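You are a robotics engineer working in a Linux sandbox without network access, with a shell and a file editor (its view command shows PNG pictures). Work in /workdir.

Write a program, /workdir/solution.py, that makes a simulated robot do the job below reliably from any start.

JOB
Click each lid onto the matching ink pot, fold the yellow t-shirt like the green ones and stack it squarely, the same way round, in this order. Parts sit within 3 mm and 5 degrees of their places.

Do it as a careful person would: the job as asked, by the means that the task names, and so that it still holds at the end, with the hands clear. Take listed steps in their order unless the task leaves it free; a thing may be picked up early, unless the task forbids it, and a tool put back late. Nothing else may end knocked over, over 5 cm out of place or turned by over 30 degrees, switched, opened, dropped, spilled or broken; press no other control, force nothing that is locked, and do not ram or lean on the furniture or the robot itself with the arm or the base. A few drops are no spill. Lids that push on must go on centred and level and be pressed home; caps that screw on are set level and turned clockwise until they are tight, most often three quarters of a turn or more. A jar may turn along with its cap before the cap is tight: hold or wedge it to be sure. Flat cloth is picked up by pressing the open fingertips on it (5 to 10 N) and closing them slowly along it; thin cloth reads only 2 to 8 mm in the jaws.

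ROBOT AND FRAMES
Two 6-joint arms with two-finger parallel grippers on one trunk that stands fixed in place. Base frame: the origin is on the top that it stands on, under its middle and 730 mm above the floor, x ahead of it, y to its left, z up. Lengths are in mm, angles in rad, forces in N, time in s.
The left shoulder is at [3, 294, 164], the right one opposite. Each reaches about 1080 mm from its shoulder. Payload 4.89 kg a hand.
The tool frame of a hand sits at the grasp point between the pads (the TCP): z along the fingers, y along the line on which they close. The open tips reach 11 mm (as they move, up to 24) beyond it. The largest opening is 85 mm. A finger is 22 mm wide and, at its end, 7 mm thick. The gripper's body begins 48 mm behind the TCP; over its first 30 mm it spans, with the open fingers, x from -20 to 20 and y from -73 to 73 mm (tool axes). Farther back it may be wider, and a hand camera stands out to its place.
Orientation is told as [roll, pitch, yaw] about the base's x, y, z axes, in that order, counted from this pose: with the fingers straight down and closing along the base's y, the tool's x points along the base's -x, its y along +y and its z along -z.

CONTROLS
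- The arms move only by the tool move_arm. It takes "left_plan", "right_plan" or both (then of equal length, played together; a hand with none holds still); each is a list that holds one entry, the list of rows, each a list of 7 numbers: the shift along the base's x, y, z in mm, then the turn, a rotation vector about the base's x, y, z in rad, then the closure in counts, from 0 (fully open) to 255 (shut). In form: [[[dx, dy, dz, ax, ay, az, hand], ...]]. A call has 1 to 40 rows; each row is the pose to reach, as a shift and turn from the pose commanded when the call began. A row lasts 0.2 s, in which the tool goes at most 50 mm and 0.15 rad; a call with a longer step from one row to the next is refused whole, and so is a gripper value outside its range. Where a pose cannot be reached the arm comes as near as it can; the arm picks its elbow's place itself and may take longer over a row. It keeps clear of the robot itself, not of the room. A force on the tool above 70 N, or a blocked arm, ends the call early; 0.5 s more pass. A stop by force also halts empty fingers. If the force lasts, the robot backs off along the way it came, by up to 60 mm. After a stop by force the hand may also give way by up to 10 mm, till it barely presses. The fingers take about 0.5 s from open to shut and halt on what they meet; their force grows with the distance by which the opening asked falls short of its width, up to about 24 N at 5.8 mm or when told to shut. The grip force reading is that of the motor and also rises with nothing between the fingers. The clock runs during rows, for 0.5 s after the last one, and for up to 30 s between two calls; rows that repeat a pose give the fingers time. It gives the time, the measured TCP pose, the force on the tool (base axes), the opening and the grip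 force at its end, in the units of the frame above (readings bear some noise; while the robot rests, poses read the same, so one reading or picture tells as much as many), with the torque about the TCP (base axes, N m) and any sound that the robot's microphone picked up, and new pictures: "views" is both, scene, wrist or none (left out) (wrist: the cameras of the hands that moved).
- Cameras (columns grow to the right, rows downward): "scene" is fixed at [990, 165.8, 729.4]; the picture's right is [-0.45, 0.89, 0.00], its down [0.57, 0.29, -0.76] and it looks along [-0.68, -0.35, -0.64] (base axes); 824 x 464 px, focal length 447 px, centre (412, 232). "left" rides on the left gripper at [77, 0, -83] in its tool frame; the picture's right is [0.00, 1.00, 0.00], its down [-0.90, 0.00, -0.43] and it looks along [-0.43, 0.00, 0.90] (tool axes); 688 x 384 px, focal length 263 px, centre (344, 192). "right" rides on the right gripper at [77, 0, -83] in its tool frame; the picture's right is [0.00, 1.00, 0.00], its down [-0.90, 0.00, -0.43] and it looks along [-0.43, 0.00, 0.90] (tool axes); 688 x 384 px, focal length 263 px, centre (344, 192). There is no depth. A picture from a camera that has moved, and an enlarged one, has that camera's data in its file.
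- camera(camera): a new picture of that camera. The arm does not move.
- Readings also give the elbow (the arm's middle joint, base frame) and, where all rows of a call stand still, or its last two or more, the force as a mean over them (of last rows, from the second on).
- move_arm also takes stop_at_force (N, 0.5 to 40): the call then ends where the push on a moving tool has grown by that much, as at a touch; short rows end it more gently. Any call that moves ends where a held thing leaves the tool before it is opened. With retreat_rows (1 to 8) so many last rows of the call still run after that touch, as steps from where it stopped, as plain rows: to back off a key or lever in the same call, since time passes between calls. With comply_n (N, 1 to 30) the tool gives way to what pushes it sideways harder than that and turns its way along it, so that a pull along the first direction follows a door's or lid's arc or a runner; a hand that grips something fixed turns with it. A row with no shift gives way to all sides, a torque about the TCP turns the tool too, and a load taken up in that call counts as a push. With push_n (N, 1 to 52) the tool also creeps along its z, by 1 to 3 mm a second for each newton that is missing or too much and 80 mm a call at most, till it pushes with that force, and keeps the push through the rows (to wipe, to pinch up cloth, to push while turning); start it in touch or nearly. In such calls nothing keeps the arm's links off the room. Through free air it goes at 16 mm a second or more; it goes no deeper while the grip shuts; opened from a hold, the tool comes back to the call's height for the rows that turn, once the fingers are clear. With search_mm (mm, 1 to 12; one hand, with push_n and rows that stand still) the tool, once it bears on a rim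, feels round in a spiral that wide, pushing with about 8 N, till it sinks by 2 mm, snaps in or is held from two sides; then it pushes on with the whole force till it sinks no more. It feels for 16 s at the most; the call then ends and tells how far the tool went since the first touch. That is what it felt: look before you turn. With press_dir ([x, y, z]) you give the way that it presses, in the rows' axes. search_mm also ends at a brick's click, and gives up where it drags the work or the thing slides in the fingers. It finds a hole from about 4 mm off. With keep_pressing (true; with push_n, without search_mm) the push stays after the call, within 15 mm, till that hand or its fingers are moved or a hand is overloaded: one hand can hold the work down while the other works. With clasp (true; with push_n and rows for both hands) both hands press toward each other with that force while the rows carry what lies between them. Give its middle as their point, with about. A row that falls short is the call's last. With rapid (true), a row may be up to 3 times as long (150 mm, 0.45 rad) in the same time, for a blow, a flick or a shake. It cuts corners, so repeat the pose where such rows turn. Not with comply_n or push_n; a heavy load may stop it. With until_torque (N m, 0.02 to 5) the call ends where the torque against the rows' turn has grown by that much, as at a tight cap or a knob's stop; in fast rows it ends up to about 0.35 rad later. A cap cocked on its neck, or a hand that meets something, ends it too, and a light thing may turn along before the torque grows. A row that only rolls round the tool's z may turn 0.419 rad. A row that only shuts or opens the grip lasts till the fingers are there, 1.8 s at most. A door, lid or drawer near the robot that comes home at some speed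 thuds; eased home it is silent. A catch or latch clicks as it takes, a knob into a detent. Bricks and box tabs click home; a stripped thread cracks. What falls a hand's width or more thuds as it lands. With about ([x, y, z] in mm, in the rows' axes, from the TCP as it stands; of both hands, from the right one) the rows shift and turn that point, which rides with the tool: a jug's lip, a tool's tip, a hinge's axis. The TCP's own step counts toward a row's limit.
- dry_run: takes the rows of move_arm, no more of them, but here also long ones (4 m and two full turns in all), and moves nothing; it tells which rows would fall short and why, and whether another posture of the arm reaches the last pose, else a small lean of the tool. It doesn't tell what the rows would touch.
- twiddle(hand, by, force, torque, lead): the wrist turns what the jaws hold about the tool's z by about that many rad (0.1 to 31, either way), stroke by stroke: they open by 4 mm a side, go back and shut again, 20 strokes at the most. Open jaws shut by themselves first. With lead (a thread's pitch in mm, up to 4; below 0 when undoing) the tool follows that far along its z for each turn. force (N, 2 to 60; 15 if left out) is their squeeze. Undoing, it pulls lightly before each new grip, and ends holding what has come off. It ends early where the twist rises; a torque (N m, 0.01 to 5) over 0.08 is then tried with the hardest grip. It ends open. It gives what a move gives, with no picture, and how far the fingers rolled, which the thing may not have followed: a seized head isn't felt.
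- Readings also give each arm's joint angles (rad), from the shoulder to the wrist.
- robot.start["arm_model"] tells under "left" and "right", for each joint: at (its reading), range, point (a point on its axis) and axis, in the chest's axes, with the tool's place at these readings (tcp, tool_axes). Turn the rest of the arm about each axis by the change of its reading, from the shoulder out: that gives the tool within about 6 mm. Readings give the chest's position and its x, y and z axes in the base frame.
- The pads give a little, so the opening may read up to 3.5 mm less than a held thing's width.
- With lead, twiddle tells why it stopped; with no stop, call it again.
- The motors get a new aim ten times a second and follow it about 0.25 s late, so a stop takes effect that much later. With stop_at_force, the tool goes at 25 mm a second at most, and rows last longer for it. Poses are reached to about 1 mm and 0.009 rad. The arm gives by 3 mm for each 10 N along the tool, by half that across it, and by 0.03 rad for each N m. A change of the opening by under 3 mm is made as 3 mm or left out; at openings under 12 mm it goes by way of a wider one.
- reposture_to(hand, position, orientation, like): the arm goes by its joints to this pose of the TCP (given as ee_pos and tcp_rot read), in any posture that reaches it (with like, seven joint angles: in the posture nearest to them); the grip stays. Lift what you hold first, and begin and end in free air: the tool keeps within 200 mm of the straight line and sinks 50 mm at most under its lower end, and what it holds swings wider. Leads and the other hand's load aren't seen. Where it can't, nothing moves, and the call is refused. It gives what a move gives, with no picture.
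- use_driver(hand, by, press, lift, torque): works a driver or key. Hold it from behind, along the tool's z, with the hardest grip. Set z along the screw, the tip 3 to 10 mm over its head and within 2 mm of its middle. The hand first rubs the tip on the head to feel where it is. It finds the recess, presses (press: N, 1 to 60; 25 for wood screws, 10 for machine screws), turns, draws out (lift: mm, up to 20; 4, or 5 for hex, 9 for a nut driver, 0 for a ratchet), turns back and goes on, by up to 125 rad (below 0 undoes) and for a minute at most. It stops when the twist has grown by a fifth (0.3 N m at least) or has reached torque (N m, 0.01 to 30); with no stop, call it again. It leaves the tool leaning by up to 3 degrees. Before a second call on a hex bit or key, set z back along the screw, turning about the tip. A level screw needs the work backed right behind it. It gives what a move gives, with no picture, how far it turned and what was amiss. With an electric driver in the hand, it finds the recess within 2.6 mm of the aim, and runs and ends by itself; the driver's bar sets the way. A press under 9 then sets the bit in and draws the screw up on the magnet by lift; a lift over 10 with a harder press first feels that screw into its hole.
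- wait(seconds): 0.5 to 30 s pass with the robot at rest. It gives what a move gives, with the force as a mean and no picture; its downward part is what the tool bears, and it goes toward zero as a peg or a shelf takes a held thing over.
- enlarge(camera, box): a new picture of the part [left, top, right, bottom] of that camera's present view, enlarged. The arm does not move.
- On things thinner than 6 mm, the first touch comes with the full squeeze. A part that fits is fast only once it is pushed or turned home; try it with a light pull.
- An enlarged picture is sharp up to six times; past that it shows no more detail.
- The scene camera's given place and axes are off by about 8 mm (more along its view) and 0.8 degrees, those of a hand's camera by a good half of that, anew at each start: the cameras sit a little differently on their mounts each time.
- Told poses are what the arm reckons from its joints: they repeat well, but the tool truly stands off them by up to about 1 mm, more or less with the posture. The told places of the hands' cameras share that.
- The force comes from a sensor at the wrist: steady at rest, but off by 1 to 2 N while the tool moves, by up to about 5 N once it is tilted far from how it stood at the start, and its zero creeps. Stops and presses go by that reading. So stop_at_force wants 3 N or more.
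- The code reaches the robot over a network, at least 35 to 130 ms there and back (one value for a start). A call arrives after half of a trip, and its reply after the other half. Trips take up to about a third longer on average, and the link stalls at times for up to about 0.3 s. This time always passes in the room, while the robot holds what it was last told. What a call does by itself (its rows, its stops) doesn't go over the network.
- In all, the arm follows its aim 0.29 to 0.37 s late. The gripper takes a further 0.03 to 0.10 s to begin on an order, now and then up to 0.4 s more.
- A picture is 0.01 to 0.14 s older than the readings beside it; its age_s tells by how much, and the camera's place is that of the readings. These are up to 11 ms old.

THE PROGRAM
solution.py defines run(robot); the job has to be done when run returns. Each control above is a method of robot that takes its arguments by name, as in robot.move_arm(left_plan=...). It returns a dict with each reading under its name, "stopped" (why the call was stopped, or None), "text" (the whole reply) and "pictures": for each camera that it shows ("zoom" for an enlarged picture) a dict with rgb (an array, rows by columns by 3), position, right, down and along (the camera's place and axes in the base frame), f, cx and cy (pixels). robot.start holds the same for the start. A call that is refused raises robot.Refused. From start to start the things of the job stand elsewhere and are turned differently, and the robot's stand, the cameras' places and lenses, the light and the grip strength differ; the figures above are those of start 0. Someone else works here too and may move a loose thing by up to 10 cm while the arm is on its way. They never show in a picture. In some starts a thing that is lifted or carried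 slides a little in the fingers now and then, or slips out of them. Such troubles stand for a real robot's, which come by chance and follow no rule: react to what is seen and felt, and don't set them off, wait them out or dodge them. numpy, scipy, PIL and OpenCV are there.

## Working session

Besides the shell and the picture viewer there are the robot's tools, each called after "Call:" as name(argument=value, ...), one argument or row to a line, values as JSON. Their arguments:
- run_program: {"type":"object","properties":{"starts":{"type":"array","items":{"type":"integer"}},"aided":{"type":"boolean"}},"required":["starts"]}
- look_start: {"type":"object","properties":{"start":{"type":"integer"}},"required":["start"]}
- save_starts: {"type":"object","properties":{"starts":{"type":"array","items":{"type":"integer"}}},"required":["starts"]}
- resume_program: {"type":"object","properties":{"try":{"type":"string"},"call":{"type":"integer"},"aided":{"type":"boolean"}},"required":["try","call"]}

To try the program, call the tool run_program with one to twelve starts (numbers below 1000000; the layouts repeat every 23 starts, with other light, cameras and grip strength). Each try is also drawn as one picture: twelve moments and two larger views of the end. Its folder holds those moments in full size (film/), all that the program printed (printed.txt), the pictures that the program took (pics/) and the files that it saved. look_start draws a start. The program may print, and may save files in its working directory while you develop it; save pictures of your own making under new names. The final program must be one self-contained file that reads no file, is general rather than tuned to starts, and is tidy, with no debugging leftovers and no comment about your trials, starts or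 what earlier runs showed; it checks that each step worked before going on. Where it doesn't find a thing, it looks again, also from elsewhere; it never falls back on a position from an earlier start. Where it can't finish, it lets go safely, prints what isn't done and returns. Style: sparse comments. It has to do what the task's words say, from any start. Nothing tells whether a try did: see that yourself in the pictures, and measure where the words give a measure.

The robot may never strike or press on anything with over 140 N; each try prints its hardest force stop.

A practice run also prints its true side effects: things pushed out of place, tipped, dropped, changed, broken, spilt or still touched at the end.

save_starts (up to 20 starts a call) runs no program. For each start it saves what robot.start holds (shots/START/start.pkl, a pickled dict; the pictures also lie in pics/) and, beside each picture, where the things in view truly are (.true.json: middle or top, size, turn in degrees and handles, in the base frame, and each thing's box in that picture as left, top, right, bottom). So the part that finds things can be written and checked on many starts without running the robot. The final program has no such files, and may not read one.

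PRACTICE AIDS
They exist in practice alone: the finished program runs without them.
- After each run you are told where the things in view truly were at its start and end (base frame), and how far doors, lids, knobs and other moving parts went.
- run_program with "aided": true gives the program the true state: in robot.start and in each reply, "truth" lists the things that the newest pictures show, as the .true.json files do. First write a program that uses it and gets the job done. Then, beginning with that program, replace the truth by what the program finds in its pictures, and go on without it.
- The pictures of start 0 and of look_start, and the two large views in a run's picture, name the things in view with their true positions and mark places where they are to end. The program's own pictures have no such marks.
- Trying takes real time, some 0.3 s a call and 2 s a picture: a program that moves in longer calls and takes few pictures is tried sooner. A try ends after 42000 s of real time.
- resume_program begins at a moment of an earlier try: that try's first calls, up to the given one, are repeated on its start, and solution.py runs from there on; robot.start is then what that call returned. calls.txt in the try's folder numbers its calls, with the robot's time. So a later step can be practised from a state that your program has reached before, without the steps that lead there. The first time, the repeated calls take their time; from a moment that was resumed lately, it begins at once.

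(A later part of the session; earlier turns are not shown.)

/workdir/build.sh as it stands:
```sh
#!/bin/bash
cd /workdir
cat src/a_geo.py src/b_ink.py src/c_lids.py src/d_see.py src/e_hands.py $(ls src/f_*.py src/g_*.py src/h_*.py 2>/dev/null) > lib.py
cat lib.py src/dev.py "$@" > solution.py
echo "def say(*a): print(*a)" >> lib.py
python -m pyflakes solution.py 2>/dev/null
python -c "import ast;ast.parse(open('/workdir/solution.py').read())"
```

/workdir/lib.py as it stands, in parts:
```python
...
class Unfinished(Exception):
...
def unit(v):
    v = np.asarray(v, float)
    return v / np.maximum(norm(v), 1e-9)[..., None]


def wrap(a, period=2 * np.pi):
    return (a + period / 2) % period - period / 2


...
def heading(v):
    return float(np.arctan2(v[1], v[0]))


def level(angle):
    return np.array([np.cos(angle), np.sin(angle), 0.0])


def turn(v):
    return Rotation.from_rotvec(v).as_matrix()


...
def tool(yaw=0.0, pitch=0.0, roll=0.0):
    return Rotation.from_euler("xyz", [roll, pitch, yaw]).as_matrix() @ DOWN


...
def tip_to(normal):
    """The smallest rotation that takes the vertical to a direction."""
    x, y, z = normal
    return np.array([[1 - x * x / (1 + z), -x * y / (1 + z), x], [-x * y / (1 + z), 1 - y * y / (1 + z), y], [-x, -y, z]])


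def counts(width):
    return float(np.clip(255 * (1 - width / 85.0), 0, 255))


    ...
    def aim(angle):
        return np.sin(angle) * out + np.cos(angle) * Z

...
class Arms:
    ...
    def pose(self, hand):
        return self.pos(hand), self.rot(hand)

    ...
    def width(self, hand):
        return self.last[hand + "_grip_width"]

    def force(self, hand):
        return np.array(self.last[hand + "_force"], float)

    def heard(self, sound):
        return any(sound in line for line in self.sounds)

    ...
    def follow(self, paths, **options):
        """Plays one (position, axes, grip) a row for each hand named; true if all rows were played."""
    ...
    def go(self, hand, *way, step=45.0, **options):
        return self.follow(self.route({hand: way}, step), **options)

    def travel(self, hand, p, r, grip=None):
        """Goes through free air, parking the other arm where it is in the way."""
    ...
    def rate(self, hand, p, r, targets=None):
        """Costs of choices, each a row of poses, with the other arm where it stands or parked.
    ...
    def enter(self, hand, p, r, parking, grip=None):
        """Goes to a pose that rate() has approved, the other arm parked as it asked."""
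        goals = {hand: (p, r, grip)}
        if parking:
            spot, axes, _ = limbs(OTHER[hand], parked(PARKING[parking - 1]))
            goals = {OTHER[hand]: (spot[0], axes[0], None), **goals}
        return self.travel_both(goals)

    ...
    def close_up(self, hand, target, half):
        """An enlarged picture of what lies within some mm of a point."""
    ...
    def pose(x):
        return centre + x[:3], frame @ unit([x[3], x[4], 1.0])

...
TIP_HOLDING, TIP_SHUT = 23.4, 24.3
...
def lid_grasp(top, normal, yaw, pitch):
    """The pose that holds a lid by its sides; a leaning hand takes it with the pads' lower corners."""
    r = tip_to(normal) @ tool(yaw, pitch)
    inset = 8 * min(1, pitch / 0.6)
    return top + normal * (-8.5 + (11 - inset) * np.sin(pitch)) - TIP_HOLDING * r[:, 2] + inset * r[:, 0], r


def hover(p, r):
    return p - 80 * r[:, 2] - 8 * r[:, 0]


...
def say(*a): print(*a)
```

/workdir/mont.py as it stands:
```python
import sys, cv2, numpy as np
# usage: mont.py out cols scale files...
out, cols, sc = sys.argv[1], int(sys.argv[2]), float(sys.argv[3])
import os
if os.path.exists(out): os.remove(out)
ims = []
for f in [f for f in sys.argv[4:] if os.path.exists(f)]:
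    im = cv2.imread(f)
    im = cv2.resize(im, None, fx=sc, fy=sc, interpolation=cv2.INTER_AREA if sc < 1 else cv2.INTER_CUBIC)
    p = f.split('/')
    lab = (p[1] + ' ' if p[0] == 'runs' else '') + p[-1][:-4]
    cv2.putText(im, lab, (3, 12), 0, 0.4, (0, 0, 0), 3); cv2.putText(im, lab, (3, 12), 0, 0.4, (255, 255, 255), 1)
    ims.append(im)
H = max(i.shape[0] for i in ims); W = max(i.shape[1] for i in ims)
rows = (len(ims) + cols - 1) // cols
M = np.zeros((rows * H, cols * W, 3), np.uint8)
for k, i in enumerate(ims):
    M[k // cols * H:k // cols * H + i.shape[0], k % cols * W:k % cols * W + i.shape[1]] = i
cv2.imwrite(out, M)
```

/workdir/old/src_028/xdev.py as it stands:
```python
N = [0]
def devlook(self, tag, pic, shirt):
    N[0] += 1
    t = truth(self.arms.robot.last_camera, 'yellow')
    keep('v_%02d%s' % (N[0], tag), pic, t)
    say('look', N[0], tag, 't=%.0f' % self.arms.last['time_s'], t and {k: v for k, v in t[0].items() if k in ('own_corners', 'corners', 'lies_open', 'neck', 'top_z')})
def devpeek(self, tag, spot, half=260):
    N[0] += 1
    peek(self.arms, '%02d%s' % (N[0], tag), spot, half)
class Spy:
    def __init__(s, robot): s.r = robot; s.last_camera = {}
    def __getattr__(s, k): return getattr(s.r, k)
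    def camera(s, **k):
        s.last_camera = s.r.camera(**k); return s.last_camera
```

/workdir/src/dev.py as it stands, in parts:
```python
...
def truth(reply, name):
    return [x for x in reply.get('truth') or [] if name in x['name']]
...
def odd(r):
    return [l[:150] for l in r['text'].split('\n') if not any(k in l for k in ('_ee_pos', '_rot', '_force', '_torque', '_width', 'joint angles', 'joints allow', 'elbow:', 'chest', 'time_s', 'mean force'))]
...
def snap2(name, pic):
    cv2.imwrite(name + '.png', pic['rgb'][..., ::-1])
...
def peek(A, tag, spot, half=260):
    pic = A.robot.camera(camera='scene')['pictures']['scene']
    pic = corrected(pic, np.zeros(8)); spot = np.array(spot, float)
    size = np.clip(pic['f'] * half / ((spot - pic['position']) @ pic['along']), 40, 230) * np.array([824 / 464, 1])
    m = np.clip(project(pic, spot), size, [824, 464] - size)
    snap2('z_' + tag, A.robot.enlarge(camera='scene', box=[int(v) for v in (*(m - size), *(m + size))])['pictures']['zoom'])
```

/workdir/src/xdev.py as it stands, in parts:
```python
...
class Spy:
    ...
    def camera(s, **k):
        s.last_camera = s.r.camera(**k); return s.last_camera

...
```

```bash
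cd /workdir && sed -n 1,62p runs/038_start120/log.txt | cut -c1-250; grep -n "snap\|heard" runs/038_start120/calls.txt | cut -c1-200 | head -20; sed -n 1,3p runs/038_start120/calls.txt | cut -c1-300
```

```text
[66] study left 4 37 [0.2 0.8 0.1] [0.4 0.4] [83.6 44.2 40. ] [51.  10.  -1.8] 5
[114] study right 4 30 [-1.4  0.3 -4.1] [-0.6 -1.6] [83.2 44.3 38.7] [51.   9.9 -1.7] 5
[123] lid black black right [162.4 207.2  15.1] 0.9 0.63 err (array([ 0.4,  0.1, -1.4]), 0)
[130] picked right [15.  28.6] 36.3 []
[135] seat black rim [ 0.8 -1.1 -1.7] 9.2 1.0 lid [-0.5 -0.7  1.9] [5.2 0. ] 0.65 err (array([ 1.2, -0.6, -3.5]), 0) (array([ 1.1, -1.9, 16.1]), 4)
[142] touch (0, 0) -1.4 []
[154] press right 0.0 28 [-1.4  0.4 -2.3] [ -5.8 -10.   25.8] ['heard: snap']
[161] lid purple purple right [203.9 292.2  12.4] 9.1 0.6 err (array([ 0.1,  0. , -4.1]), 20)
[166] lid purple purple right [203.6 295.8  14.2] 19.6 0.61 err (array([ 0.8,  1.4, -1.9]), 20)
[171] lid purple purple right [203.5 292.3  14.1] 13.1 0.65 err (array([ 0.3, -1.7, -2.3]), 20)
[174] lid purple purple right [202.6 292.4  14.4] 18.6 0.63 err (array([-0. , -1.7, -1.9]), 20)
[177] lid purple purple right [203.1 291.8  14.6] 14.4 0.66 err (array([ 0.4, -1.4, -1.7]), 20)
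[180] lid purple purple right [204.1 292.1  11.7] 14.3 0.62 err (array([ 0.8,  0.3, -4.6]), 20)
[185] lid purple purple right [203.9 295.7  14.5] 19.1 0.59 err (array([ 1.1,  1.4, -1.7]), 20)
[191] lid purple purple right [203.2 292.3  14.4] 14.1 0.65 err (array([-0.3, -2. , -2. ]), 20)
[194] lid purple purple right [203.4 292.1  14. ] 4.9 0.62 err (array([-1. , -1. , -2.4]), 20)
[197] lid purple purple right [202.9 292.4  14.4] 18.8 0.63 err (array([ 0. , -1.9, -1.8]), 20)
[199] lid purple purple right [203.1 292.1  14.2] 10.6 0.65 err (array([-0.1, -1.4, -2.2]), 20)
[203] lid purple purple right [204.  291.8  12.2] 8.2 0.61 err (array([-0.3, -0.4, -4.2]), 20)
[206] lid purple purple right [203.5 292.2  14.7] 12.4 0.65 err (array([-0.4, -2. , -1.6]), 20)
[209] lid purple purple right [203.  291.8  13.6] 7.8 0.61 err (array([-1.7, -1. , -2.9]), 20)
[214] lid purple purple right [203.4 292.8  14.9] 18.9 0.6 err (array([ 0.6, -1.5, -1.3]), 20)
[217] lid purple purple right [203.2 292.1  14.1] 10.2 0.65 err (array([-0.1, -1.5, -2.3]), 20)
[220] lid purple purple right [203.  292.8  14.7] 18.6 0.62 err (array([ 0.1, -1.6, -1.5]), 20)
[223] lid purple purple right [203.1 292.2  14. ] 10.8 0.65 err (array([-0.1, -1.4, -2.4]), 20)
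[226] lid purple purple right [203.1 292.5  14.1] 17.7 0.62 err (array([ 0.4, -1.4, -2.1]), 20)
[228] lid purple purple right [203.5 292.2  14.7] 6.9 0.66 err (array([-0.1, -1.3, -1.7]), 20)
[232] lid purple purple right [202.8 292.4  14.9] 13.8 0.65 err (array([-1.1, -1.9, -1.5]), 20)
[235] lid purple purple right [202.2 292.6  14.7] 18.5 0.63 err (array([-0.5, -1.6, -1.5]), 20)
[239] lid purple purple right [203.5 292.2  15. ] 6.2 0.66 err (array([-0.4, -1.3, -1.4]), 20)
[242] lid purple purple right [203.5 291.9  14.2] 3.4 0.62 err (array([-0.8, -1.1, -2.3]), 20)
[249] picked right [300.   14.3] 36.3 []
[256] seat purple rim [ 0.8  2.  -1.5] 6.4 1.0 lid [ 0.5 -0.5  2.3] [18.4  0.6] 0.63 err (array([ 1.5, -0.1, -3.2]), 21) (array([ 1.4, -0.1, 14.5]), 4)
[264] touch (0, 0) 0.1 []
[275] press right 0.0 28 [ 0.1  1.4 -1.1] [ 1.1 -5.2 26.2] ['heard: snap']
[297] lid red red left [ 23.9 129.9  16. ] 12.9 0.65 err (array([0.1, 1. , 1.7]), 12)
[301] lid red red left [ 23.6 130.4  15.1] 10.9 0.65 err (array([-0.4,  1.2,  0.7]), 12)
[308] picked left [195.   0.] 35.9 []
[314] seat red rim [-1.4  2.5  0.7] 2.5 0.87 lid [-0.  -0.6  0.9] [-1.5  0.3] 0.63 err (array([-0.7,  0.6,  0.4]), 5) (array([ 0.4,  0.6, 15. ]), 4)
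[321] touch (0, 0) 1.8 []
[330] press left 0.0 28 [ 0.7 -0.4 -3.1] [-3.9  4.9 28.3] ['heard: snap']
[341] lid blue blue left [282.2 302.8  17.1] 1.8 0.68 err (array([ 0.4, -0.1,  0.6]), 0)
[349] picked left [ 0.  14.3] 35.5 []
[356] seat blue rim [1.2 0.  0.8] 2.1 1.0 lid [-1.  -0.6 -0.4] [ 0.7 -0.6] 0.6 err (array([ 1. , -0.1,  0.1]), 0) (array([ 0.9, -1.1, 13.4]), 4)
[364] touch (0, 0) 1.7 []
[374] press left 0.0 28 [-0.9  0.2 -3.5] [-5.9  2.3 28.4] ['heard: snap']
[382] lid green green left [115.8 164.9  17.6] 1.5 0.66 err (array([-0.3, -0. ,  1.1]), 0)
[389] picked left [ 0.  14.3] 36.3 []
[396] seat green rim [0.1 1.2 0.9] 3.0 1.0 lid [-1.5 -0.7  0.2] [-0.  -2.1] 0.58 err (array([ 0.4, -0.4,  1. ]), 0) (array([ 1.3, -0.6, 11.8]), 4)
[403] touch (0, 0) 1.7 []
[413] press left 0.0 28 [ 0.7  1.2 -3.8] [-4.5  6.  27.5] []
[416] press left 0.0 42 [ 1.7  0.7 -4. ] [-5.1  7.1 41.5] []
[419] press left 0.0 52 [ 2.2  0.3 -4.1] [-5.6  7.1 52.3] []
[422] press left 0.0 60 [ 2.3 -0.2 -4. ] [-6.6  7.8 57.4] []
[425] press left 0.0 66 [ 2.8 -0.5 -4.1] [-6.6  5.1 62.2] []
[451] press left 0.0 28 [-2.1  1.5 -4.6] [-4.8  4.1 26.7] []
[454] press left 0.0 42 [-1.   1.6 -5.2] [-6.   6.5 40.5] []
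[457] press left 0.0 52 [ 0.1  0.9 -5.3] [-8.3  5.5 53.4] []
[460] press left 0.0 60 [ 0.7  0.6 -5.6] [-7.1  4.9 55.6] []
[463] press left 0.0 66 [ 1.2  0.3 -5.7] [-5.6  4.7 63.1] []
[465] Traceback (most recent call last):
  File "solution.py", line 2225, in attempt
1 1.8 s move_arm
2 1.8 s camera
3 7.0 s move_arm
```

```bash
cd /workdir && wc -l runs/038_start120/calls.txt; tail -62 runs/038_start120/calls.txt | tr '\n' ';'; ls runs/038_start120/pics | tail -12; cat src/l5.py | head -30
```

```text
220 runs/038_start120/calls.txt
159 223.3 s move_arm;160 225.4 s move_arm;161 226.9 s move_arm;162 228.9 s move_arm;163 229.0 s enlarge;164 229.5 s camera;165 229.6 s camera;166 230.7 s move_arm;167 232.1 s move_arm;168 234.4 s move_arm;169 236.0 s move_arm;170 237.6 s move_arm;171 239.7 s move_arm;172 241.6 s move_arm;173 243.2 s move_arm;174 244.8 s move_arm;175 244.9 s enlarge;176 245.3 s camera;177 246.4 s move_arm;178 248.1 s move_arm;179 250.1 s move_arm;180 251.7 s move_arm;181 253.4 s move_arm;182 253.5 s enlarge;183 254.0 s camera;184 254.1 s camera;185 255.3 s move_arm;186 256.6 s move_arm;187 259.0 s move_arm;188 260.6 s move_arm;189 262.3 s move_arm;190 264.3 s move_arm;191 266.3 s move_arm;192 268.2 s move_arm;193 270.2 s move_arm;194 271.9 s move_arm;195 273.7 s move_arm;196 275.4 s move_arm;197 277.9 s move_arm;198 277.9 s camera;199 280.9 s move_arm;200 283.0 s move_arm;201 284.2 s move_arm;202 286.3 s move_arm;203 288.2 s move_arm;204 290.3 s move_arm;205 292.2 s move_arm;206 293.8 s move_arm;207 295.7 s move_arm;208 297.5 s move_arm;209 298.6 s move_arm;210 298.7 s camera;211 302.3 s move_arm;212 302.3 s camera;213 308.4 s move_arm;214 308.4 s camera;215 311.2 s move_arm;216 311.2 s camera;217 319.9 s move_arm;218 319.9 s camera;219 323.0 s move_arm;220 323.1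 s camera;231_scene.json
231_scene.png
233_left.json
233_left.png
235_right.json
235_right.png
237_right.json
237_right.png
240_right.json
240_right.png
242_right.json
242_right.png
def run(robot):
    A = Arms(robot)
    P = Pots(A)
    P.survey()
    colour = P.order[1]
    hand, yaw, pitch, _, relay = P.approach(colour)
    held, facing = P.pick(colour, hand, yaw, pitch)
    mode = {17: 'push', 1: 'tilt', 9: 'rock', 13: 'tilt', 22: 'comply'}[start_no()]
    for off in ([0, 0], [1, 0], [0, 1], [-1.5, 0], [0, -1.5], [2, 0], [0, 2], [-2, 0], [0, -2], [3, 0], [0, 3], [-3, 0], [0, -3]):
        _, yaw, parking = P.set_downs(hand, P.pots[colour] + 3 * Z, P.normal, pitch, P.pot_yaws())
        p, r = lid_grasp(P.pots[colour] + 3 * Z, P.normal, yaw, pitch)
        A.enter(hand, hover(p, r), r, parking)
        before = P.pots[colour].copy(); f0 = facing
        global say
        old, say = say, lambda *a: None
        held, facing = P.line_up(colour, hand, held, facing)
        say = old
        n = P.normal
        r = tip_to(n) @ tool(yaw, pitch)
        r = turn(r[:, 1] * (np.cross(r @ facing, n) @ r[:, 1])) @ r
        top = P.pots[colour] + 3 * n + r @ [*off, 0]
        p = top - r @ held
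        A.go(hand, (p + 20 * n, r), *[(p + 12 * n, r)] * 3)
        fix = np.cross(n, np.cross(A.pos(hand) - p, n)).clip(-1.5, 1.5)
        H = lambda: round(float((A.pos(hand) + A.rot(hand) @ held - top) @ n), 1)
        out = []
        if mode != 'tilt':
            A.go(hand, (p - fix + 11 * n, r), (p - fix - 8 * n, r), step=2, stop_at_force=3.5)
            out.append(H())
        if mode == 'push' and H() > 3:
```

```bash
cd /workdir && cat > src/l6.py <<'EOF'
def run(robot):
    A = Arms(robot)
    def T(tag):
        r = robot.camera(camera='scene')
        for x in r['truth']:
            if 'pot' in x['name']: say(tag, {k: v for k, v in x.items() if k not in ('box',)})
        return r
    r = T('a')
    s = truth(r, 'ink pot strip')[0]
    for colour in ('green', 'blue'):
        r = robot.camera(camera='scene')
        t = truth(r, colour + ' pot lid')
        if not t: say('unseen', colour); continue
        top = np.array(t[0]['centre']) + 5.5 * Z
        best = []
        for flip in (0, np.pi):
            for pitch in (0, 0.25, 0.5):
                p, R = lid_grasp(top, Z, np.radians(s['yaw'] - 90) + flip, pitch)
                c, parking = A.rate('left', np.array([[hover(p, R), p]]), R)
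                best.append((c[0] + pitch, flip, pitch, parking[0]))
        _, flip, pitch, parking = min(best)
        p, R = lid_grasp(top, Z, np.radians(s['yaw'] - 90) + flip, pitch)
        A.enter('left', hover(p, R), R, parking, counts(52))
        snap2('c_' + colour, A.close_up('left', top, 50))
        A.go('left', (p + 22 * Z, R)); A.go('left', (p, R), step=6, stop_at_force=6); A.go('left', (None, R, 255))
        say(colour, A.width('left'), A.force('left'))
        for dz in (2, 5, 10):
            A.go('left', *[(p + dz * Z, R)] * 4, step=2)
            say(dz, A.force('left'), odd(A.last))
        peek(A, colour, top, 90)
        T('up')
        A.go('left', (p, R), step=2)
        A.go('left', (None, None, counts(52)), (hover(p, R),))
EOF
./build.sh src/xdev.py src/l6.py
```

```text
(no output)
```

Call:
resume_program(
  try="038_start120",
  call=209,
  aided=true,
)

```text
start 120: the program ran to its end; ended at 328 s after 29 calls; force stops 0; side effects: none; picture: runs/039_start120/film.png
truly, at the start (base frame, mm): ink pot strip middle [185.0, 65.0, 21.0], turned 101.0 degrees; green pot lid middle [116.0, 165.0, 11.0], turned 132.0 degrees; blue pot lid middle [282.0, 303.0, 11.0], turned -77.0 degrees; red pot lid middle [25.0, 129.0, 9.0], turned 70.0 degrees; purple pot lid middle [204.0, 292.0, 11.0], turned 81.0 degrees; black pot lid middle [162.0, 207.0, 11.0], turned 132.0 degrees; yellow t-shirt middle [544.0, -538.0, 33.0], its own corners (two of the hem, then the upper outer ends) [[512.0, -576.0, 1.0], [538.0, -516.0, 1.0], [558.0, -452.0, 1.0], [557.0, -612.0, 1.0]], the middle of its top edge [557.0, -496.0, 40.0], 18% lying open; folded green t-shirt middle [735.0, -295.0, 31.0], turned 135.0 degrees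; folded green t-shirt middle [738.0, -296.0, 10.0], turned 132.0 degrees
truly, at the end (base frame, mm): ink pot strip middle [194.0, 62.0, 20.0], turned 103.0 degrees; green pot lid middle [296.0, 85.0, 30.0], turned 134.0 degrees; blue pot lid middle [245.0, 73.0, 31.0], turned -66.0 degrees; red pot lid middle [195.0, 62.0, 33.0], turned 64.0 degrees; purple pot lid middle [144.0, 50.0, 34.0], turned 150.0 degrees; black pot lid middle [93.0, 39.0, 36.0], turned 138.0 degrees; yellow t-shirt middle [544.0, -538.0, 33.0], its own corners (two of the hem, then the upper outer ends) [[512.0, -576.0, 1.0], [538.0, -516.0, 1.0], [558.0, -452.0, 1.0], [557.0, -612.0, 1.0]], the middle of its top edge [557.0, -496.0, 40.0], 18% lying open; inking mat middle [191.0, 176.0, 3.0], turned 132.0 degrees
```

```bash
cd /workdir && cut -c1-230 runs/039_start120/log.txt; ls runs/039_start120/*.png; python mont.py tmp/a.png 2 0.8 runs/039_start120/c_green.png runs/039_start120/c_blue.png runs/039_start120/z_green.png runs/039_start120/z_blue.png
```

```text
[313] a {'name': 'ink pot strip', 'centre': [192.0, 63.0, 20.0], 'size': [40.0, 256.0, 30.0], 'yaw': 102.0, 'tilt': 4, 'foot_top_z': [0.0, 41.0]}
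[313] a {'name': 'green pot lid', 'centre': [295.0, 85.0, 30.0], 'size': [36.0, 36.0, 10.0], 'yaw': 133.0, 'tilt': 4, 'foot_top_z': [24.0, 37.0]}
[313] a {'name': 'blue pot lid', 'centre': [244.0, 74.0, 31.0], 'size': [36.0, 36.0, 10.0], 'yaw': -67.0, 'tilt': 4, 'foot_top_z': [24.0, 38.0]}
[313] a {'name': 'red pot lid', 'centre': [193.0, 63.0, 33.0], 'size': [36.0, 36.0, 10.0], 'yaw': 64.0, 'tilt': 4, 'foot_top_z': [26.0, 39.0]}
[313] a {'name': 'purple pot lid', 'centre': [142.0, 52.0, 34.0], 'size': [36.0, 36.0, 10.0], 'yaw': 150.0, 'tilt': 4, 'foot_top_z': [28.0, 41.0]}
[313] a {'name': 'black pot lid', 'centre': [91.0, 41.0, 36.0], 'size': [36.0, 36.0, 10.0], 'yaw': 137.0, 'tilt': 4, 'foot_top_z': [30.0, 43.0]}
[321] green 36.3 [ 0.2  0.8 -0.4]
[323] 2 [-0.6  0.7 -0.7] []
[325] 5 [ 0.2  0.7 -0.6] []
[328] 10 [-0.3  0.5 -0.6] []
[330] up {'name': 'ink pot strip', 'centre': [193.0, 63.0, 20.0], 'size': [40.0, 256.0, 30.0], 'yaw': 102.0, 'tilt': 4, 'foot_top_z': [0.0, 41.0]}
[330] up {'name': 'green pot lid', 'centre': [296.0, 84.0, 40.0], 'size': [36.0, 36.0, 10.0], 'yaw': 133.0, 'tilt': 3, 'foot_top_z': [33.0, 46.0]}
[330] up {'name': 'blue pot lid', 'centre': [244.0, 74.0, 31.0], 'size': [36.0, 36.0, 10.0], 'yaw': -67.0, 'tilt': 4, 'foot_top_z': [24.0, 38.0]}
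[330] up {'name': 'red pot lid', 'centre': [193.0, 63.0, 33.0], 'size': [36.0, 36.0, 10.0], 'yaw': 63.0, 'tilt': 4, 'foot_top_z': [26.0, 39.0]}
[330] up {'name': 'purple pot lid', 'centre': [143.0, 52.0, 34.0], 'size': [36.0, 36.0, 10.0], 'yaw': 149.0, 'tilt': 4, 'foot_top_z': [28.0, 41.0]}
[330] up {'name': 'black pot lid', 'centre': [92.0, 41.0, 36.0], 'size': [36.0, 36.0, 10.0], 'yaw': 137.0, 'tilt': 4, 'foot_top_z': [30.0, 43.0]}
[342] blue 35.9 [-0.2  0.4 -0.1]
[344] 2 [ 0.2  0.  -1.9] []
[347] 5 [ 0.2  0.4 -2. ] []
[351] 10 [-0.2  0.8 -2. ] []
[353] up {'name': 'ink pot strip', 'centre': [194.0, 63.0, 26.0], 'size': [40.0, 256.0, 30.0], 'yaw': 103.0, 'tilt': 4, 'foot_top_z': [4.0, 48.0]}
[353] up {'name': 'green pot lid', 'centre': [295.0, 85.0, 45.0], 'size': [36.0, 36.0, 10.0], 'yaw': 134.0, 'tilt': 4, 'foot_top_z': [38.0, 52.0]}
[353] up {'name': 'blue pot lid', 'centre': [244.0, 74.0, 41.0], 'size': [36.0, 36.0, 10.0], 'yaw': -66.0, 'tilt': 4, 'foot_top_z': [34.0, 48.0]}
[353] up {'name': 'red pot lid', 'centre': [193.0, 62.0, 38.0], 'size': [36.0, 36.0, 10.0], 'yaw': 64.0, 'tilt': 4, 'foot_top_z': [32.0, 45.0]}
[353] up {'name': 'purple pot lid', 'centre': [143.0, 51.0, 36.0], 'size': [36.0, 36.0, 10.0], 'yaw': 150.0, 'tilt': 4, 'foot_top_z': [29.0, 43.0]}
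[353] up {'name': 'black pot lid', 'centre': [92.0, 39.0, 33.0], 'size': [36.0, 36.0, 10.0], 'yaw': 138.0, 'tilt': 4, 'foot_top_z': [26.0, 40.0]}
runs/039_start120/c_blue.png
runs/039_start120/c_green.png
runs/039_start120/film.png
runs/039_start120/z_blue.png
runs/039_start120/z_green.png
```

View /workdir/tmp/a.png

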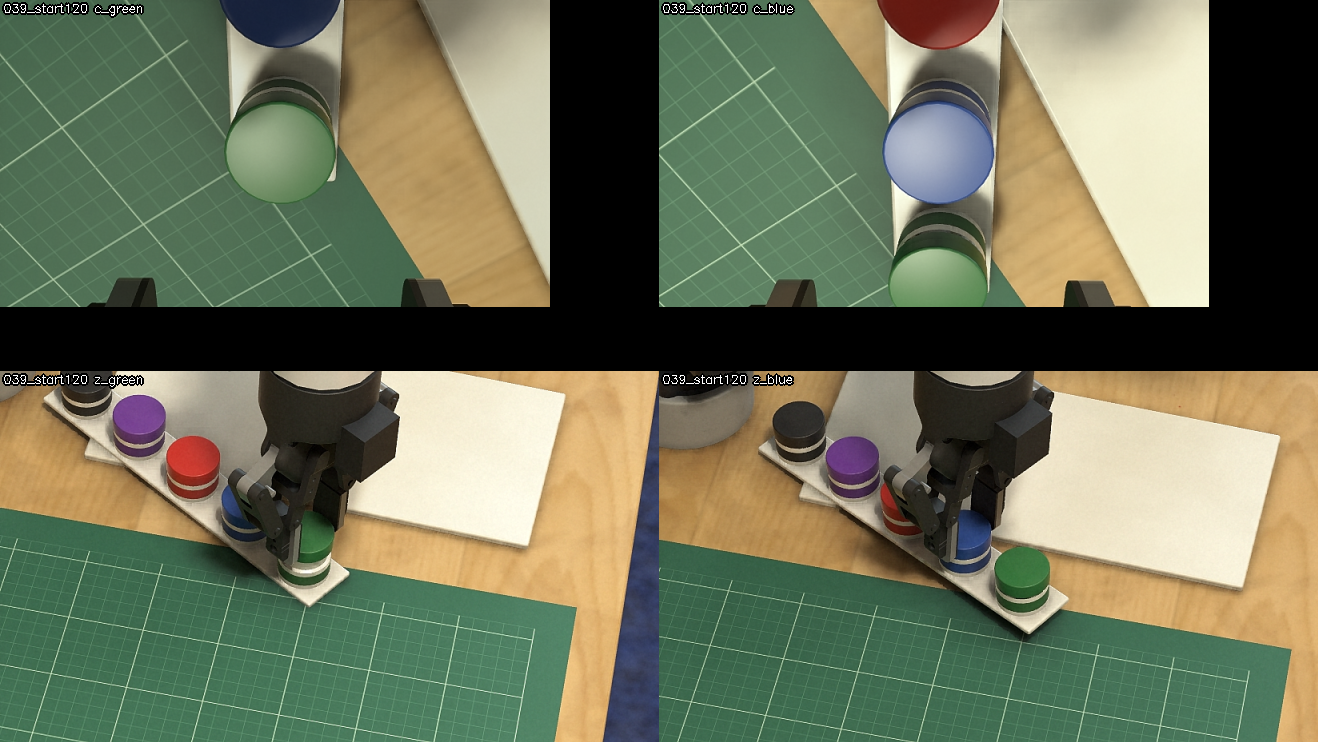

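```bash
cd /workdir && cat > src/l6.py <<'EOF'
def run(robot):
    A = Arms(robot)
    def T(tag):
        r = robot.camera(camera='scene')
        say(tag, [(x['name'][:5], x['centre'], x['tilt']) for x in r['truth'] if any(k in x['name'] for k in ('strip', 'green pot', 'blue pot', 'black pot'))], A.force('left'), odd(A.last))
        return r
    r = T('a')
    s = truth(r, 'ink pot strip')[0]
    ax = level(np.radians(s['yaw'] - 90)); side = np.cross(Z, ax)
    for k, (tilt, pitch, off) in enumerate([(-0.05, 0, 0), (0, 0, 0), (0, 0.15, 0), (0, 0.15, -3), (0, 0.15, 3), (-0.1, 0, 0)]):
        t = truth(robot.camera(camera='scene'), 'green pot lid')
        top = np.array(t[0]['centre']) + 5.5 * Z + off * side
        n = unit(Z + tilt * side)
        R = tip_to(n) @ tool(heading(ax) + np.pi / 2 * (pitch > 0), pitch)
        p = top - TIP_SHUT * R[:, 2] + 11 * (pitch > 0) * R[:, 0]
        A.travel('left', p + 60 * n, R, 255)
        A.go('left', (p + 20 * n, R, 255), (p + 7 * n, R))
        A.go('left', (p - 8 * n, R), step=2, stop_at_force=4)
        T('touch %s %s %s' % (tilt, pitch, off))
        for push in (15, 28, 45):
            A.follow({'left': [(*A.aim['left'], 255)] * 6}, push_n=push, press_dir=(-n).tolist())
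            T(push)
        peek(A, str(k), top, 60)
        A.go('left', (p + 5 * n, R), (p + 70 * n, R), step=25)
        if A.heard('snap'): break
EOF
./build.sh src/xdev.py src/l6.py
```

```text
(no output)
```

Call:
resume_program(
  try="038_start120",
  call=209,
  aided=true,
)

```text
start 120: the program ran to its end; ended at 311 s after 15 calls; force stops 0; side effects: none; picture: runs/040_start120/film.png
truly, at the start (base frame, mm): ink pot strip middle [185.0, 65.0, 21.0], turned 101.0 degrees; green pot lid middle [116.0, 165.0, 11.0], turned 132.0 degrees; blue pot lid middle [282.0, 303.0, 11.0], turned -77.0 degrees; red pot lid middle [25.0, 129.0, 9.0], turned 70.0 degrees; purple pot lid middle [204.0, 292.0, 11.0], turned 81.0 degrees; black pot lid middle [162.0, 207.0, 11.0], turned 132.0 degrees; yellow t-shirt middle [544.0, -538.0, 33.0], its own corners (two of the hem, then the upper outer ends) [[512.0, -576.0, 1.0], [538.0, -516.0, 1.0], [558.0, -452.0, 1.0], [557.0, -612.0, 1.0]], the middle of its top edge [557.0, -496.0, 40.0], 18% lying open; folded green t-shirt middle [735.0, -295.0, 31.0], turned 135.0 degrees; folded green t-shirt middle [738.0, -296.0, 10.0], turned 132.0 degrees
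truly, at the end (base frame, mm): ink pot strip middle [194.0, 63.0, 20.0], turned 102.0 degrees; green pot lid middle [296.0, 84.0, 29.0], turned 133.0 degrees; blue pot lid middle [245.0, 73.0, 31.0], turned -67.0 degrees; red pot lid middle [194.0, 62.0, 33.0], turned 63.0 degrees; purple pot lid middle [144.0, 51.0, 34.0], turned 150.0 degrees; black pot lid middle [93.0, 40.0, 36.0], turned 137.0 degrees; yellow t-shirt middle [544.0, -538.0, 33.0], its own corners (two of the hem, then the upper outer ends) [[512.0, -576.0, 1.0], [538.0, -516.0, 1.0], [558.0, -452.0, 1.0], [557.0, -612.0, 1.0]], the middle of its top edge [557.0, -496.0, 40.0], 18% lying open; inking mat middle [191.0, 176.0, 3.0], turned 132.0 degrees
```

```bash
cd /workdir && cut -c1-250 runs/040_start120/log.txt
```

```text
[1] a [('ink p', [192.0, 63.0, 20.0], 4), ('green', [295.0, 85.0, 30.0], 4), ('blue ', [244.0, 74.0, 31.0], 4), ('black', [91.0, 41.0, 36.0], 4)] [-0.1  1.  -0.6] []
[6] touch -0.05 0 0 [('ink p', [192.0, 63.0, 20.0], 4), ('green', [295.0, 85.0, 30.0], 4), ('blue ', [244.0, 74.0, 31.0], 4), ('black', [91.0, 41.0, 36.0], 4)] [0.4 0.6 0.8] ["stopped in row 6 (left hand): the force on the tool changed by as much as 
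[10] 15 [('ink p', [193.0, 64.0, 21.0], 3), ('green', [295.0, 85.0, 29.0], 2), ('blue ', [244.0, 75.0, 31.0], 3), ('black', [92.0, 42.0, 39.0], 3)] [-2.7  3.9 16.3] []
[14] 28 [('ink p', [193.0, 64.0, 22.0], 3), ('green', [296.0, 85.0, 28.0], 2), ('blue ', [245.0, 75.0, 31.0], 3), ('black', [92.0, 42.0, 39.0], 3)] [-4.1  4.9 27.8] ['heard: snap']
[18] 45 [('ink p', [194.0, 63.0, 21.0], 3), ('green', [296.0, 85.0, 28.0], 2), ('blue ', [245.0, 74.0, 31.0], 3), ('black', [93.0, 42.0, 39.0], 3)] [-5.6  6.6 44. ] []
```

```bash
cd /workdir && sed -i 's/enumerate(\[(-0.05, 0, 0), (0, 0, 0), .*\]):/enumerate([(0.1, 0, 0), (0.05, 0, 0), (0.05, 0, -2), (0, 0, 0), (-0.05, 0, 0)]):/' src/l6.py && ./build.sh src/xdev.py src/l6.py
```

```text
(no output)
```

Call:
resume_program(
  try="038_start120",
  call=209,
  aided=true,
)

```text
start 120: the program ran to its end; ended at 311 s after 15 calls; force stops 0; side effects: none; picture: runs/041_start120/film.png
truly, at the start (base frame, mm): ink pot strip middle [185.0, 65.0, 21.0], turned 101.0 degrees; green pot lid middle [116.0, 165.0, 11.0], turned 132.0 degrees; blue pot lid middle [282.0, 303.0, 11.0], turned -77.0 degrees; red pot lid middle [25.0, 129.0, 9.0], turned 70.0 degrees; purple pot lid middle [204.0, 292.0, 11.0], turned 81.0 degrees; black pot lid middle [162.0, 207.0, 11.0], turned 132.0 degrees; yellow t-shirt middle [544.0, -538.0, 33.0], its own corners (two of the hem, then the upper outer ends) [[512.0, -576.0, 1.0], [538.0, -516.0, 1.0], [558.0, -452.0, 1.0], [557.0, -612.0, 1.0]], the middle of its top edge [557.0, -496.0, 40.0], 18% lying open; folded green t-shirt middle [735.0, -295.0, 31.0], turned 135.0 degrees; folded green t-shirt middle [738.0, -296.0, 10.0], turned 132.0 degrees
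truly, at the end (base frame, mm): ink pot strip middle [194.0, 62.0, 20.0], turned 102.0 degrees; green pot lid middle [296.0, 82.0, 29.0], turned 133.0 degrees; blue pot lid middle [245.0, 72.0, 31.0], turned -68.0 degrees; red pot lid middle [194.0, 62.0, 33.0], turned 63.0 degrees; purple pot lid middle [144.0, 51.0, 34.0], turned 149.0 degrees; black pot lid middle [93.0, 41.0, 36.0], turned 137.0 degrees; yellow t-shirt middle [544.0, -538.0, 33.0], its own corners (two of the hem, then the upper outer ends) [[512.0, -576.0, 1.0], [538.0, -516.0, 1.0], [558.0, -452.0, 1.0], [557.0, -612.0, 1.0]], the middle of its top edge [557.0, -496.0, 40.0], 18% lying open; inking mat middle [191.0, 176.0, 3.0], turned 132.0 degrees
```

```bash
cd /workdir && cut -c1-220 runs/041_start120/log.txt
```

```text
[1] a [('ink p', [192.0, 63.0, 20.0], 4), ('green', [295.0, 85.0, 30.0], 4), ('blue ', [244.0, 74.0, 31.0], 4), ('black', [91.0, 41.0, 36.0], 4)] [-0.1  1.  -0.6] []
[7] touch 0.1 0 0 [('ink p', [192.0, 63.0, 20.0], 4), ('green', [295.0, 85.0, 30.0], 3), ('blue ', [244.0, 74.0, 31.0], 4), ('black', [91.0, 41.0, 36.0], 4)] [0.1 0.1 1.3] ["stopped in row 6 (left hand): the force on the
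[10] 15 [('ink p', [193.0, 64.0, 21.0], 3), ('green', [295.0, 85.0, 30.0], 3), ('blue ', [244.0, 74.0, 31.0], 3), ('black', [92.0, 41.0, 37.0], 3)] [-2.1  3.6 13.6] []
[15] 28 [('ink p', [193.0, 63.0, 21.0], 3), ('green', [295.0, 84.0, 29.0], 3), ('blue ', [245.0, 74.0, 31.0], 3), ('black', [92.0, 42.0, 38.0], 3)] [-3.4  8.  27.4] ['heard: snap']
[18] 45 [('ink p', [194.0, 63.0, 21.0], 3), ('green', [296.0, 84.0, 28.0], 2), ('blue ', [245.0, 73.0, 31.0], 3), ('black', [93.0, 42.0, 39.0], 3)] [-4.9 11.9 44.2] []
```

```bash
cd /workdir && cat > src/l6.py <<'EOF'
def run(robot):
    A = Arms(robot)
    def T(tag):
        r = robot.camera(camera='scene')
        say(tag, [(x['centre'], x['tilt']) for x in r['truth'] if any(k in x['name'] for k in ('strip', 'green pot'))], A.force('left'), odd(A.last))
        return r
    r = T('a')
    s = truth(r, 'ink pot strip')[0]
    ax = level(np.radians(s['yaw'] - 90)); side = np.cross(Z, ax)
    for k, (d, off) in enumerate([(ax, 15), (side, 15), (-side, 15), (-ax, 15), (ax, 13), (-side, 13), (ax, 11), (-side, 11), (ax, 8)]):
        t = truth(robot.camera(camera='scene'), 'green pot lid')
        top = np.array(t[0]['centre']) + 5.5 * Z + off * d
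        n = Z
        R = tool(wrap(heading(d), np.pi), 0.15)
        p = top - TIP_SHUT * R[:, 2] + 11 * R[:, 0]
        A.travel('left', p + 60 * n, R, 255)
        A.go('left', (p + 20 * n, R, 255), (p + 7 * n, R))
        A.go('left', (p - 8 * n, R), step=2, stop_at_force=4)
        for push in (28, 42):
            A.follow({'left': [(*A.aim['left'], 255)] * 6}, push_n=push, press_dir=(-n).tolist())
        T((d, off))
        A.go('left', (p + 5 * n, R), (p + 70 * n, R), step=25)
        if A.heard('snap'): break
EOF
./build.sh src/xdev.py src/l6.py
```

```text
(no output)
```

Call:
resume_program(
  try="038_start120",
  call=209,
  aided=true,
)

```text
start 120: the program ran to its end; ended at 309 s after 9 calls; force stops 0; side effects: none; picture: runs/042_start120/film.png
truly, at the start (base frame, mm): ink pot strip middle [185.0, 65.0, 21.0], turned 101.0 degrees; green pot lid middle [116.0, 165.0, 11.0], turned 132.0 degrees; blue pot lid middle [282.0, 303.0, 11.0], turned -77.0 degrees; red pot lid middle [25.0, 129.0, 9.0], turned 70.0 degrees; purple pot lid middle [204.0, 292.0, 11.0], turned 81.0 degrees; black pot lid middle [162.0, 207.0, 11.0], turned 132.0 degrees; yellow t-shirt middle [544.0, -538.0, 33.0], its own corners (two of the hem, then the upper outer ends) [[512.0, -576.0, 1.0], [538.0, -516.0, 1.0], [558.0, -452.0, 1.0], [557.0, -612.0, 1.0]], the middle of its top edge [557.0, -496.0, 40.0], 18% lying open; folded green t-shirt middle [735.0, -295.0, 31.0], turned 135.0 degrees; folded green t-shirt middle [738.0, -296.0, 10.0], turned 132.0 degrees
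truly, at the end (base frame, mm): ink pot strip middle [193.0, 63.0, 20.0], turned 102.0 degrees; green pot lid middle [296.0, 84.0, 29.0], turned 133.0 degrees; blue pot lid middle [245.0, 73.0, 31.0], turned -67.0 degrees; red pot lid middle [194.0, 62.0, 33.0], turned 64.0 degrees; purple pot lid middle [143.0, 51.0, 34.0], turned 150.0 degrees; black pot lid middle [92.0, 40.0, 36.0], turned 137.0 degrees; yellow t-shirt middle [544.0, -538.0, 33.0], its own corners (two of the hem, then the upper outer ends) [[512.0, -576.0, 1.0], [538.0, -516.0, 1.0], [558.0, -452.0, 1.0], [557.0, -612.0, 1.0]], the middle of its top edge [557.0, -496.0, 40.0], 18% lying open; inking mat middle [191.0, 176.0, 3.0], turned 132.0 degrees
```

```bash
cd /workdir && cut -c1-220 runs/042_start120/log.txt
```

```text
[1] a [([192.0, 63.0, 20.0], 4), ([295.0, 85.0, 30.0], 4)] [-0.1  1.  -0.6] []
[14] (array([1. , 0.2, 0. ]), 15) [([193.0, 64.0, 22.0], 3), ([296.0, 85.0, 29.0], 7)] [-5.8  7.9 42.6] ['heard: snap']
```

```bash
cd /workdir && cat > src/l6.py <<'EOF'
def run(robot):
    A = Arms(robot); A.grip['left'] = 255
    def T(tag):
        r = robot.camera(camera='scene')
        p, R = A.pose('left')
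        say(tag, [(x['centre'], x['tilt']) for x in r['truth'] if any(k in x['name'] for k in ('strip', 'green pot'))], p + TIP_SHUT * R[:, 2], np.degrees(A.last['left_tcp_rot']), A.width('left'), A.force('left'), A.last['left_wrist_torque'], odd(A.last))
        return r
    r = T('a')
    p, R = A.pose('left')
    peek(A, 'a', p - 25 * Z, 60)
    snap2('c_a', A.close_up('left', p - 25 * Z, 40))
    n = -R[:, 2]
    for k in range(4):
        A.go('left', (p + 12 * n, R, 255))
        T('up')
        if k == 1: robot.wait(seconds=10)
        if k == 2: p = p + [2, -1, 0]
        if k == 3: R = turn(1.0 * n) @ R
        A.go('left', (p + 7 * n, R))
        A.go('left', (p - 8 * n, R), step=2, stop_at_force=4)
        for push in (28, 42):
            A.follow({'left': [(*A.aim['left'], 255)] * 6}, push_n=push, press_dir=(-n).tolist())
            T(push)
        if A.heard('snap'): break
    A.go('left', (p + 5 * n, R), (p + 70 * n, R), step=25)
EOF
./build.sh src/xdev.py src/l6.py
```

```text
(no output)
```

Call:
resume_program(
  try="038_start120",
  call=202,
  aided=true,
)

```text
start 120: the program ran to its end; ended at 331 s after 38 calls; force stops 0; side effects: none; picture: runs/043_start120/film.png
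truly, at the start (base frame, mm): ink pot strip middle [185.0, 65.0, 21.0], turned 101.0 degrees; green pot lid middle [116.0, 165.0, 11.0], turned 132.0 degrees; blue pot lid middle [282.0, 303.0, 11.0], turned -77.0 degrees; red pot lid middle [25.0, 129.0, 9.0], turned 70.0 degrees; purple pot lid middle [204.0, 292.0, 11.0], turned 81.0 degrees; black pot lid middle [162.0, 207.0, 11.0], turned 132.0 degrees; yellow t-shirt middle [544.0, -538.0, 33.0], its own corners (two of the hem, then the upper outer ends) [[512.0, -576.0, 1.0], [538.0, -516.0, 1.0], [558.0, -452.0, 1.0], [557.0, -612.0, 1.0]], the middle of its top edge [557.0, -496.0, 40.0], 18% lying open; folded green t-shirt middle [735.0, -295.0, 31.0], turned 135.0 degrees; folded green t-shirt middle [738.0, -296.0, 10.0], turned 132.0 degrees
truly, at the end (base frame, mm): ink pot strip middle [195.0, 62.0, 20.0], turned 101.0 degrees; green pot lid middle [297.0, 81.0, 30.0], turned 125.0 degrees; blue pot lid middle [246.0, 72.0, 31.0], turned -68.0 degrees; red pot lid middle [195.0, 62.0, 33.0], turned 63.0 degrees; purple pot lid middle [144.0, 52.0, 34.0], turned 149.0 degrees; black pot lid middle [93.0, 42.0, 36.0], turned 136.0 degrees; yellow t-shirt middle [544.0, -538.0, 33.0], its own corners (two of the hem, then the upper outer ends) [[512.0, -576.0, 1.0], [538.0, -516.0, 1.0], [558.0, -452.0, 1.0], [557.0, -612.0, 1.0]], the middle of its top edge [557.0, -496.0, 40.0], 18% lying open; inking mat middle [191.0, 176.0, 3.0], turned 132.0 degrees
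```

```bash
cd /workdir && cut -c1-250 runs/043_start120/log.txt; python mont.py tmp/a.png 2 0.8 runs/043_start120/c_a.png runs/043_start120/z_a.png
```

```text
[284] a [([189.0, 64.0, 21.0], 4), ([291.0, 87.0, 31.0], 3)] [287.1  87.4  36.4] [ 0.7 -3.5 14.8] 0.0 [-0.6  0.1  0.5] [0.0, -0.02, 0.02] ["stopped in row 8 (left hand): the force on the tool changed by as much as was asked; the commanded pose now li
[289] up [([189.0, 64.0, 21.0], 4), ([291.0, 87.0, 30.0], 4)] [286.4  86.5  48.2] [ 0.7 -3.6 14.8] 0.0 [ 0.   0.5 -0.2] [-0.06, 0.01, -0.01] []
[297] 28 [([190.0, 65.0, 21.0], 3), ([292.0, 87.0, 30.0], 3)] [287.5  87.3  34.3] [ 0.7 -3.3 14.8] 0.0 [-4.9  4.  27.3] [0.06, 0.31, 0.05] []
[301] 42 [([191.0, 65.0, 21.0], 3), ([293.0, 87.0, 29.0], 2)] [288.9  87.4  33.9] [ 0.6 -3.3 14.9] 0.0 [-6.4  6.5 40.7] [0.04, 0.42, 0.04] []
[304] up [([191.0, 64.0, 20.0], 4), ([293.0, 85.0, 30.0], 4)] [283.7  88.5  46.9] [ 0.7 -3.6 14.8] 0.0 [-0.1  0.4 -0.4] [-0.04, -0.02, -0.01] []
[320] 28 [([191.0, 65.0, 22.0], 3), ([293.0, 87.0, 30.0], 3)] [285.5  89.8  33.7] [ 0.7 -3.4 14.9] 0.0 [-6.4  5.8 31.5] [0.05, 0.34, 0.04] []
[325] 42 [([192.0, 64.0, 21.0], 3), ([294.0, 86.0, 29.0], 2)] [286.1  89.3  33.4] [ 0.6 -3.4 14.9] 0.0 [-4.7  5.4 38. ] [0.08, 0.34, 0.05] []
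[328] up [([192.0, 63.0, 20.0], 4), ([294.0, 84.0, 30.0], 4)] [284.6  88.   47. ] [ 0.7 -3.6 14.8] 0.0 [ 0.   0.3 -0.5] [-0.04, -0.01, -0.02] []
[334] 28 [([193.0, 64.0, 21.0], 3), ([295.0, 85.0, 29.0], 2)] [288.   87.8  33.6] [ 0.8 -3.3 14.8] 0.0 [-5.4  5.  26.1] [0.08, 0.3, 0.04] []
[339] 42 [([193.0, 64.0, 21.0], 3), ([296.0, 85.0, 29.0], 2)] [288.6  87.1  33.8] [ 0.6 -3.3 14.9] 0.0 [-6.5  6.3 40.8] [0.09, 0.4, 0.06] []
[341] up [([193.0, 63.0, 20.0], 4), ([296.0, 83.0, 30.0], 4)] [286.3  87.6  46.9] [ 0.9 -3.7 14.4] 0.0 [ 0.1  0.2 -0.9] [-0.01, 0.01, -0.02] []
[350] 28 [([194.0, 63.0, 21.0], 3), ([296.0, 84.0, 29.0], 2)] [287.4  88.9  33.7] [-2.2 -2.9 71.8] 0.0 [-4.1  6.2 25.2] [-0.09, 0.16, 0.03] []
[354] 42 [([195.0, 63.0, 21.0], 3), ([297.0, 83.0, 29.0], 1)] [288.2  88.3  33.6] [-2.5 -2.5 71.9] 0.0 [-6.1  7.5 41. ] [-0.16, 0.23, 0.04] []
```

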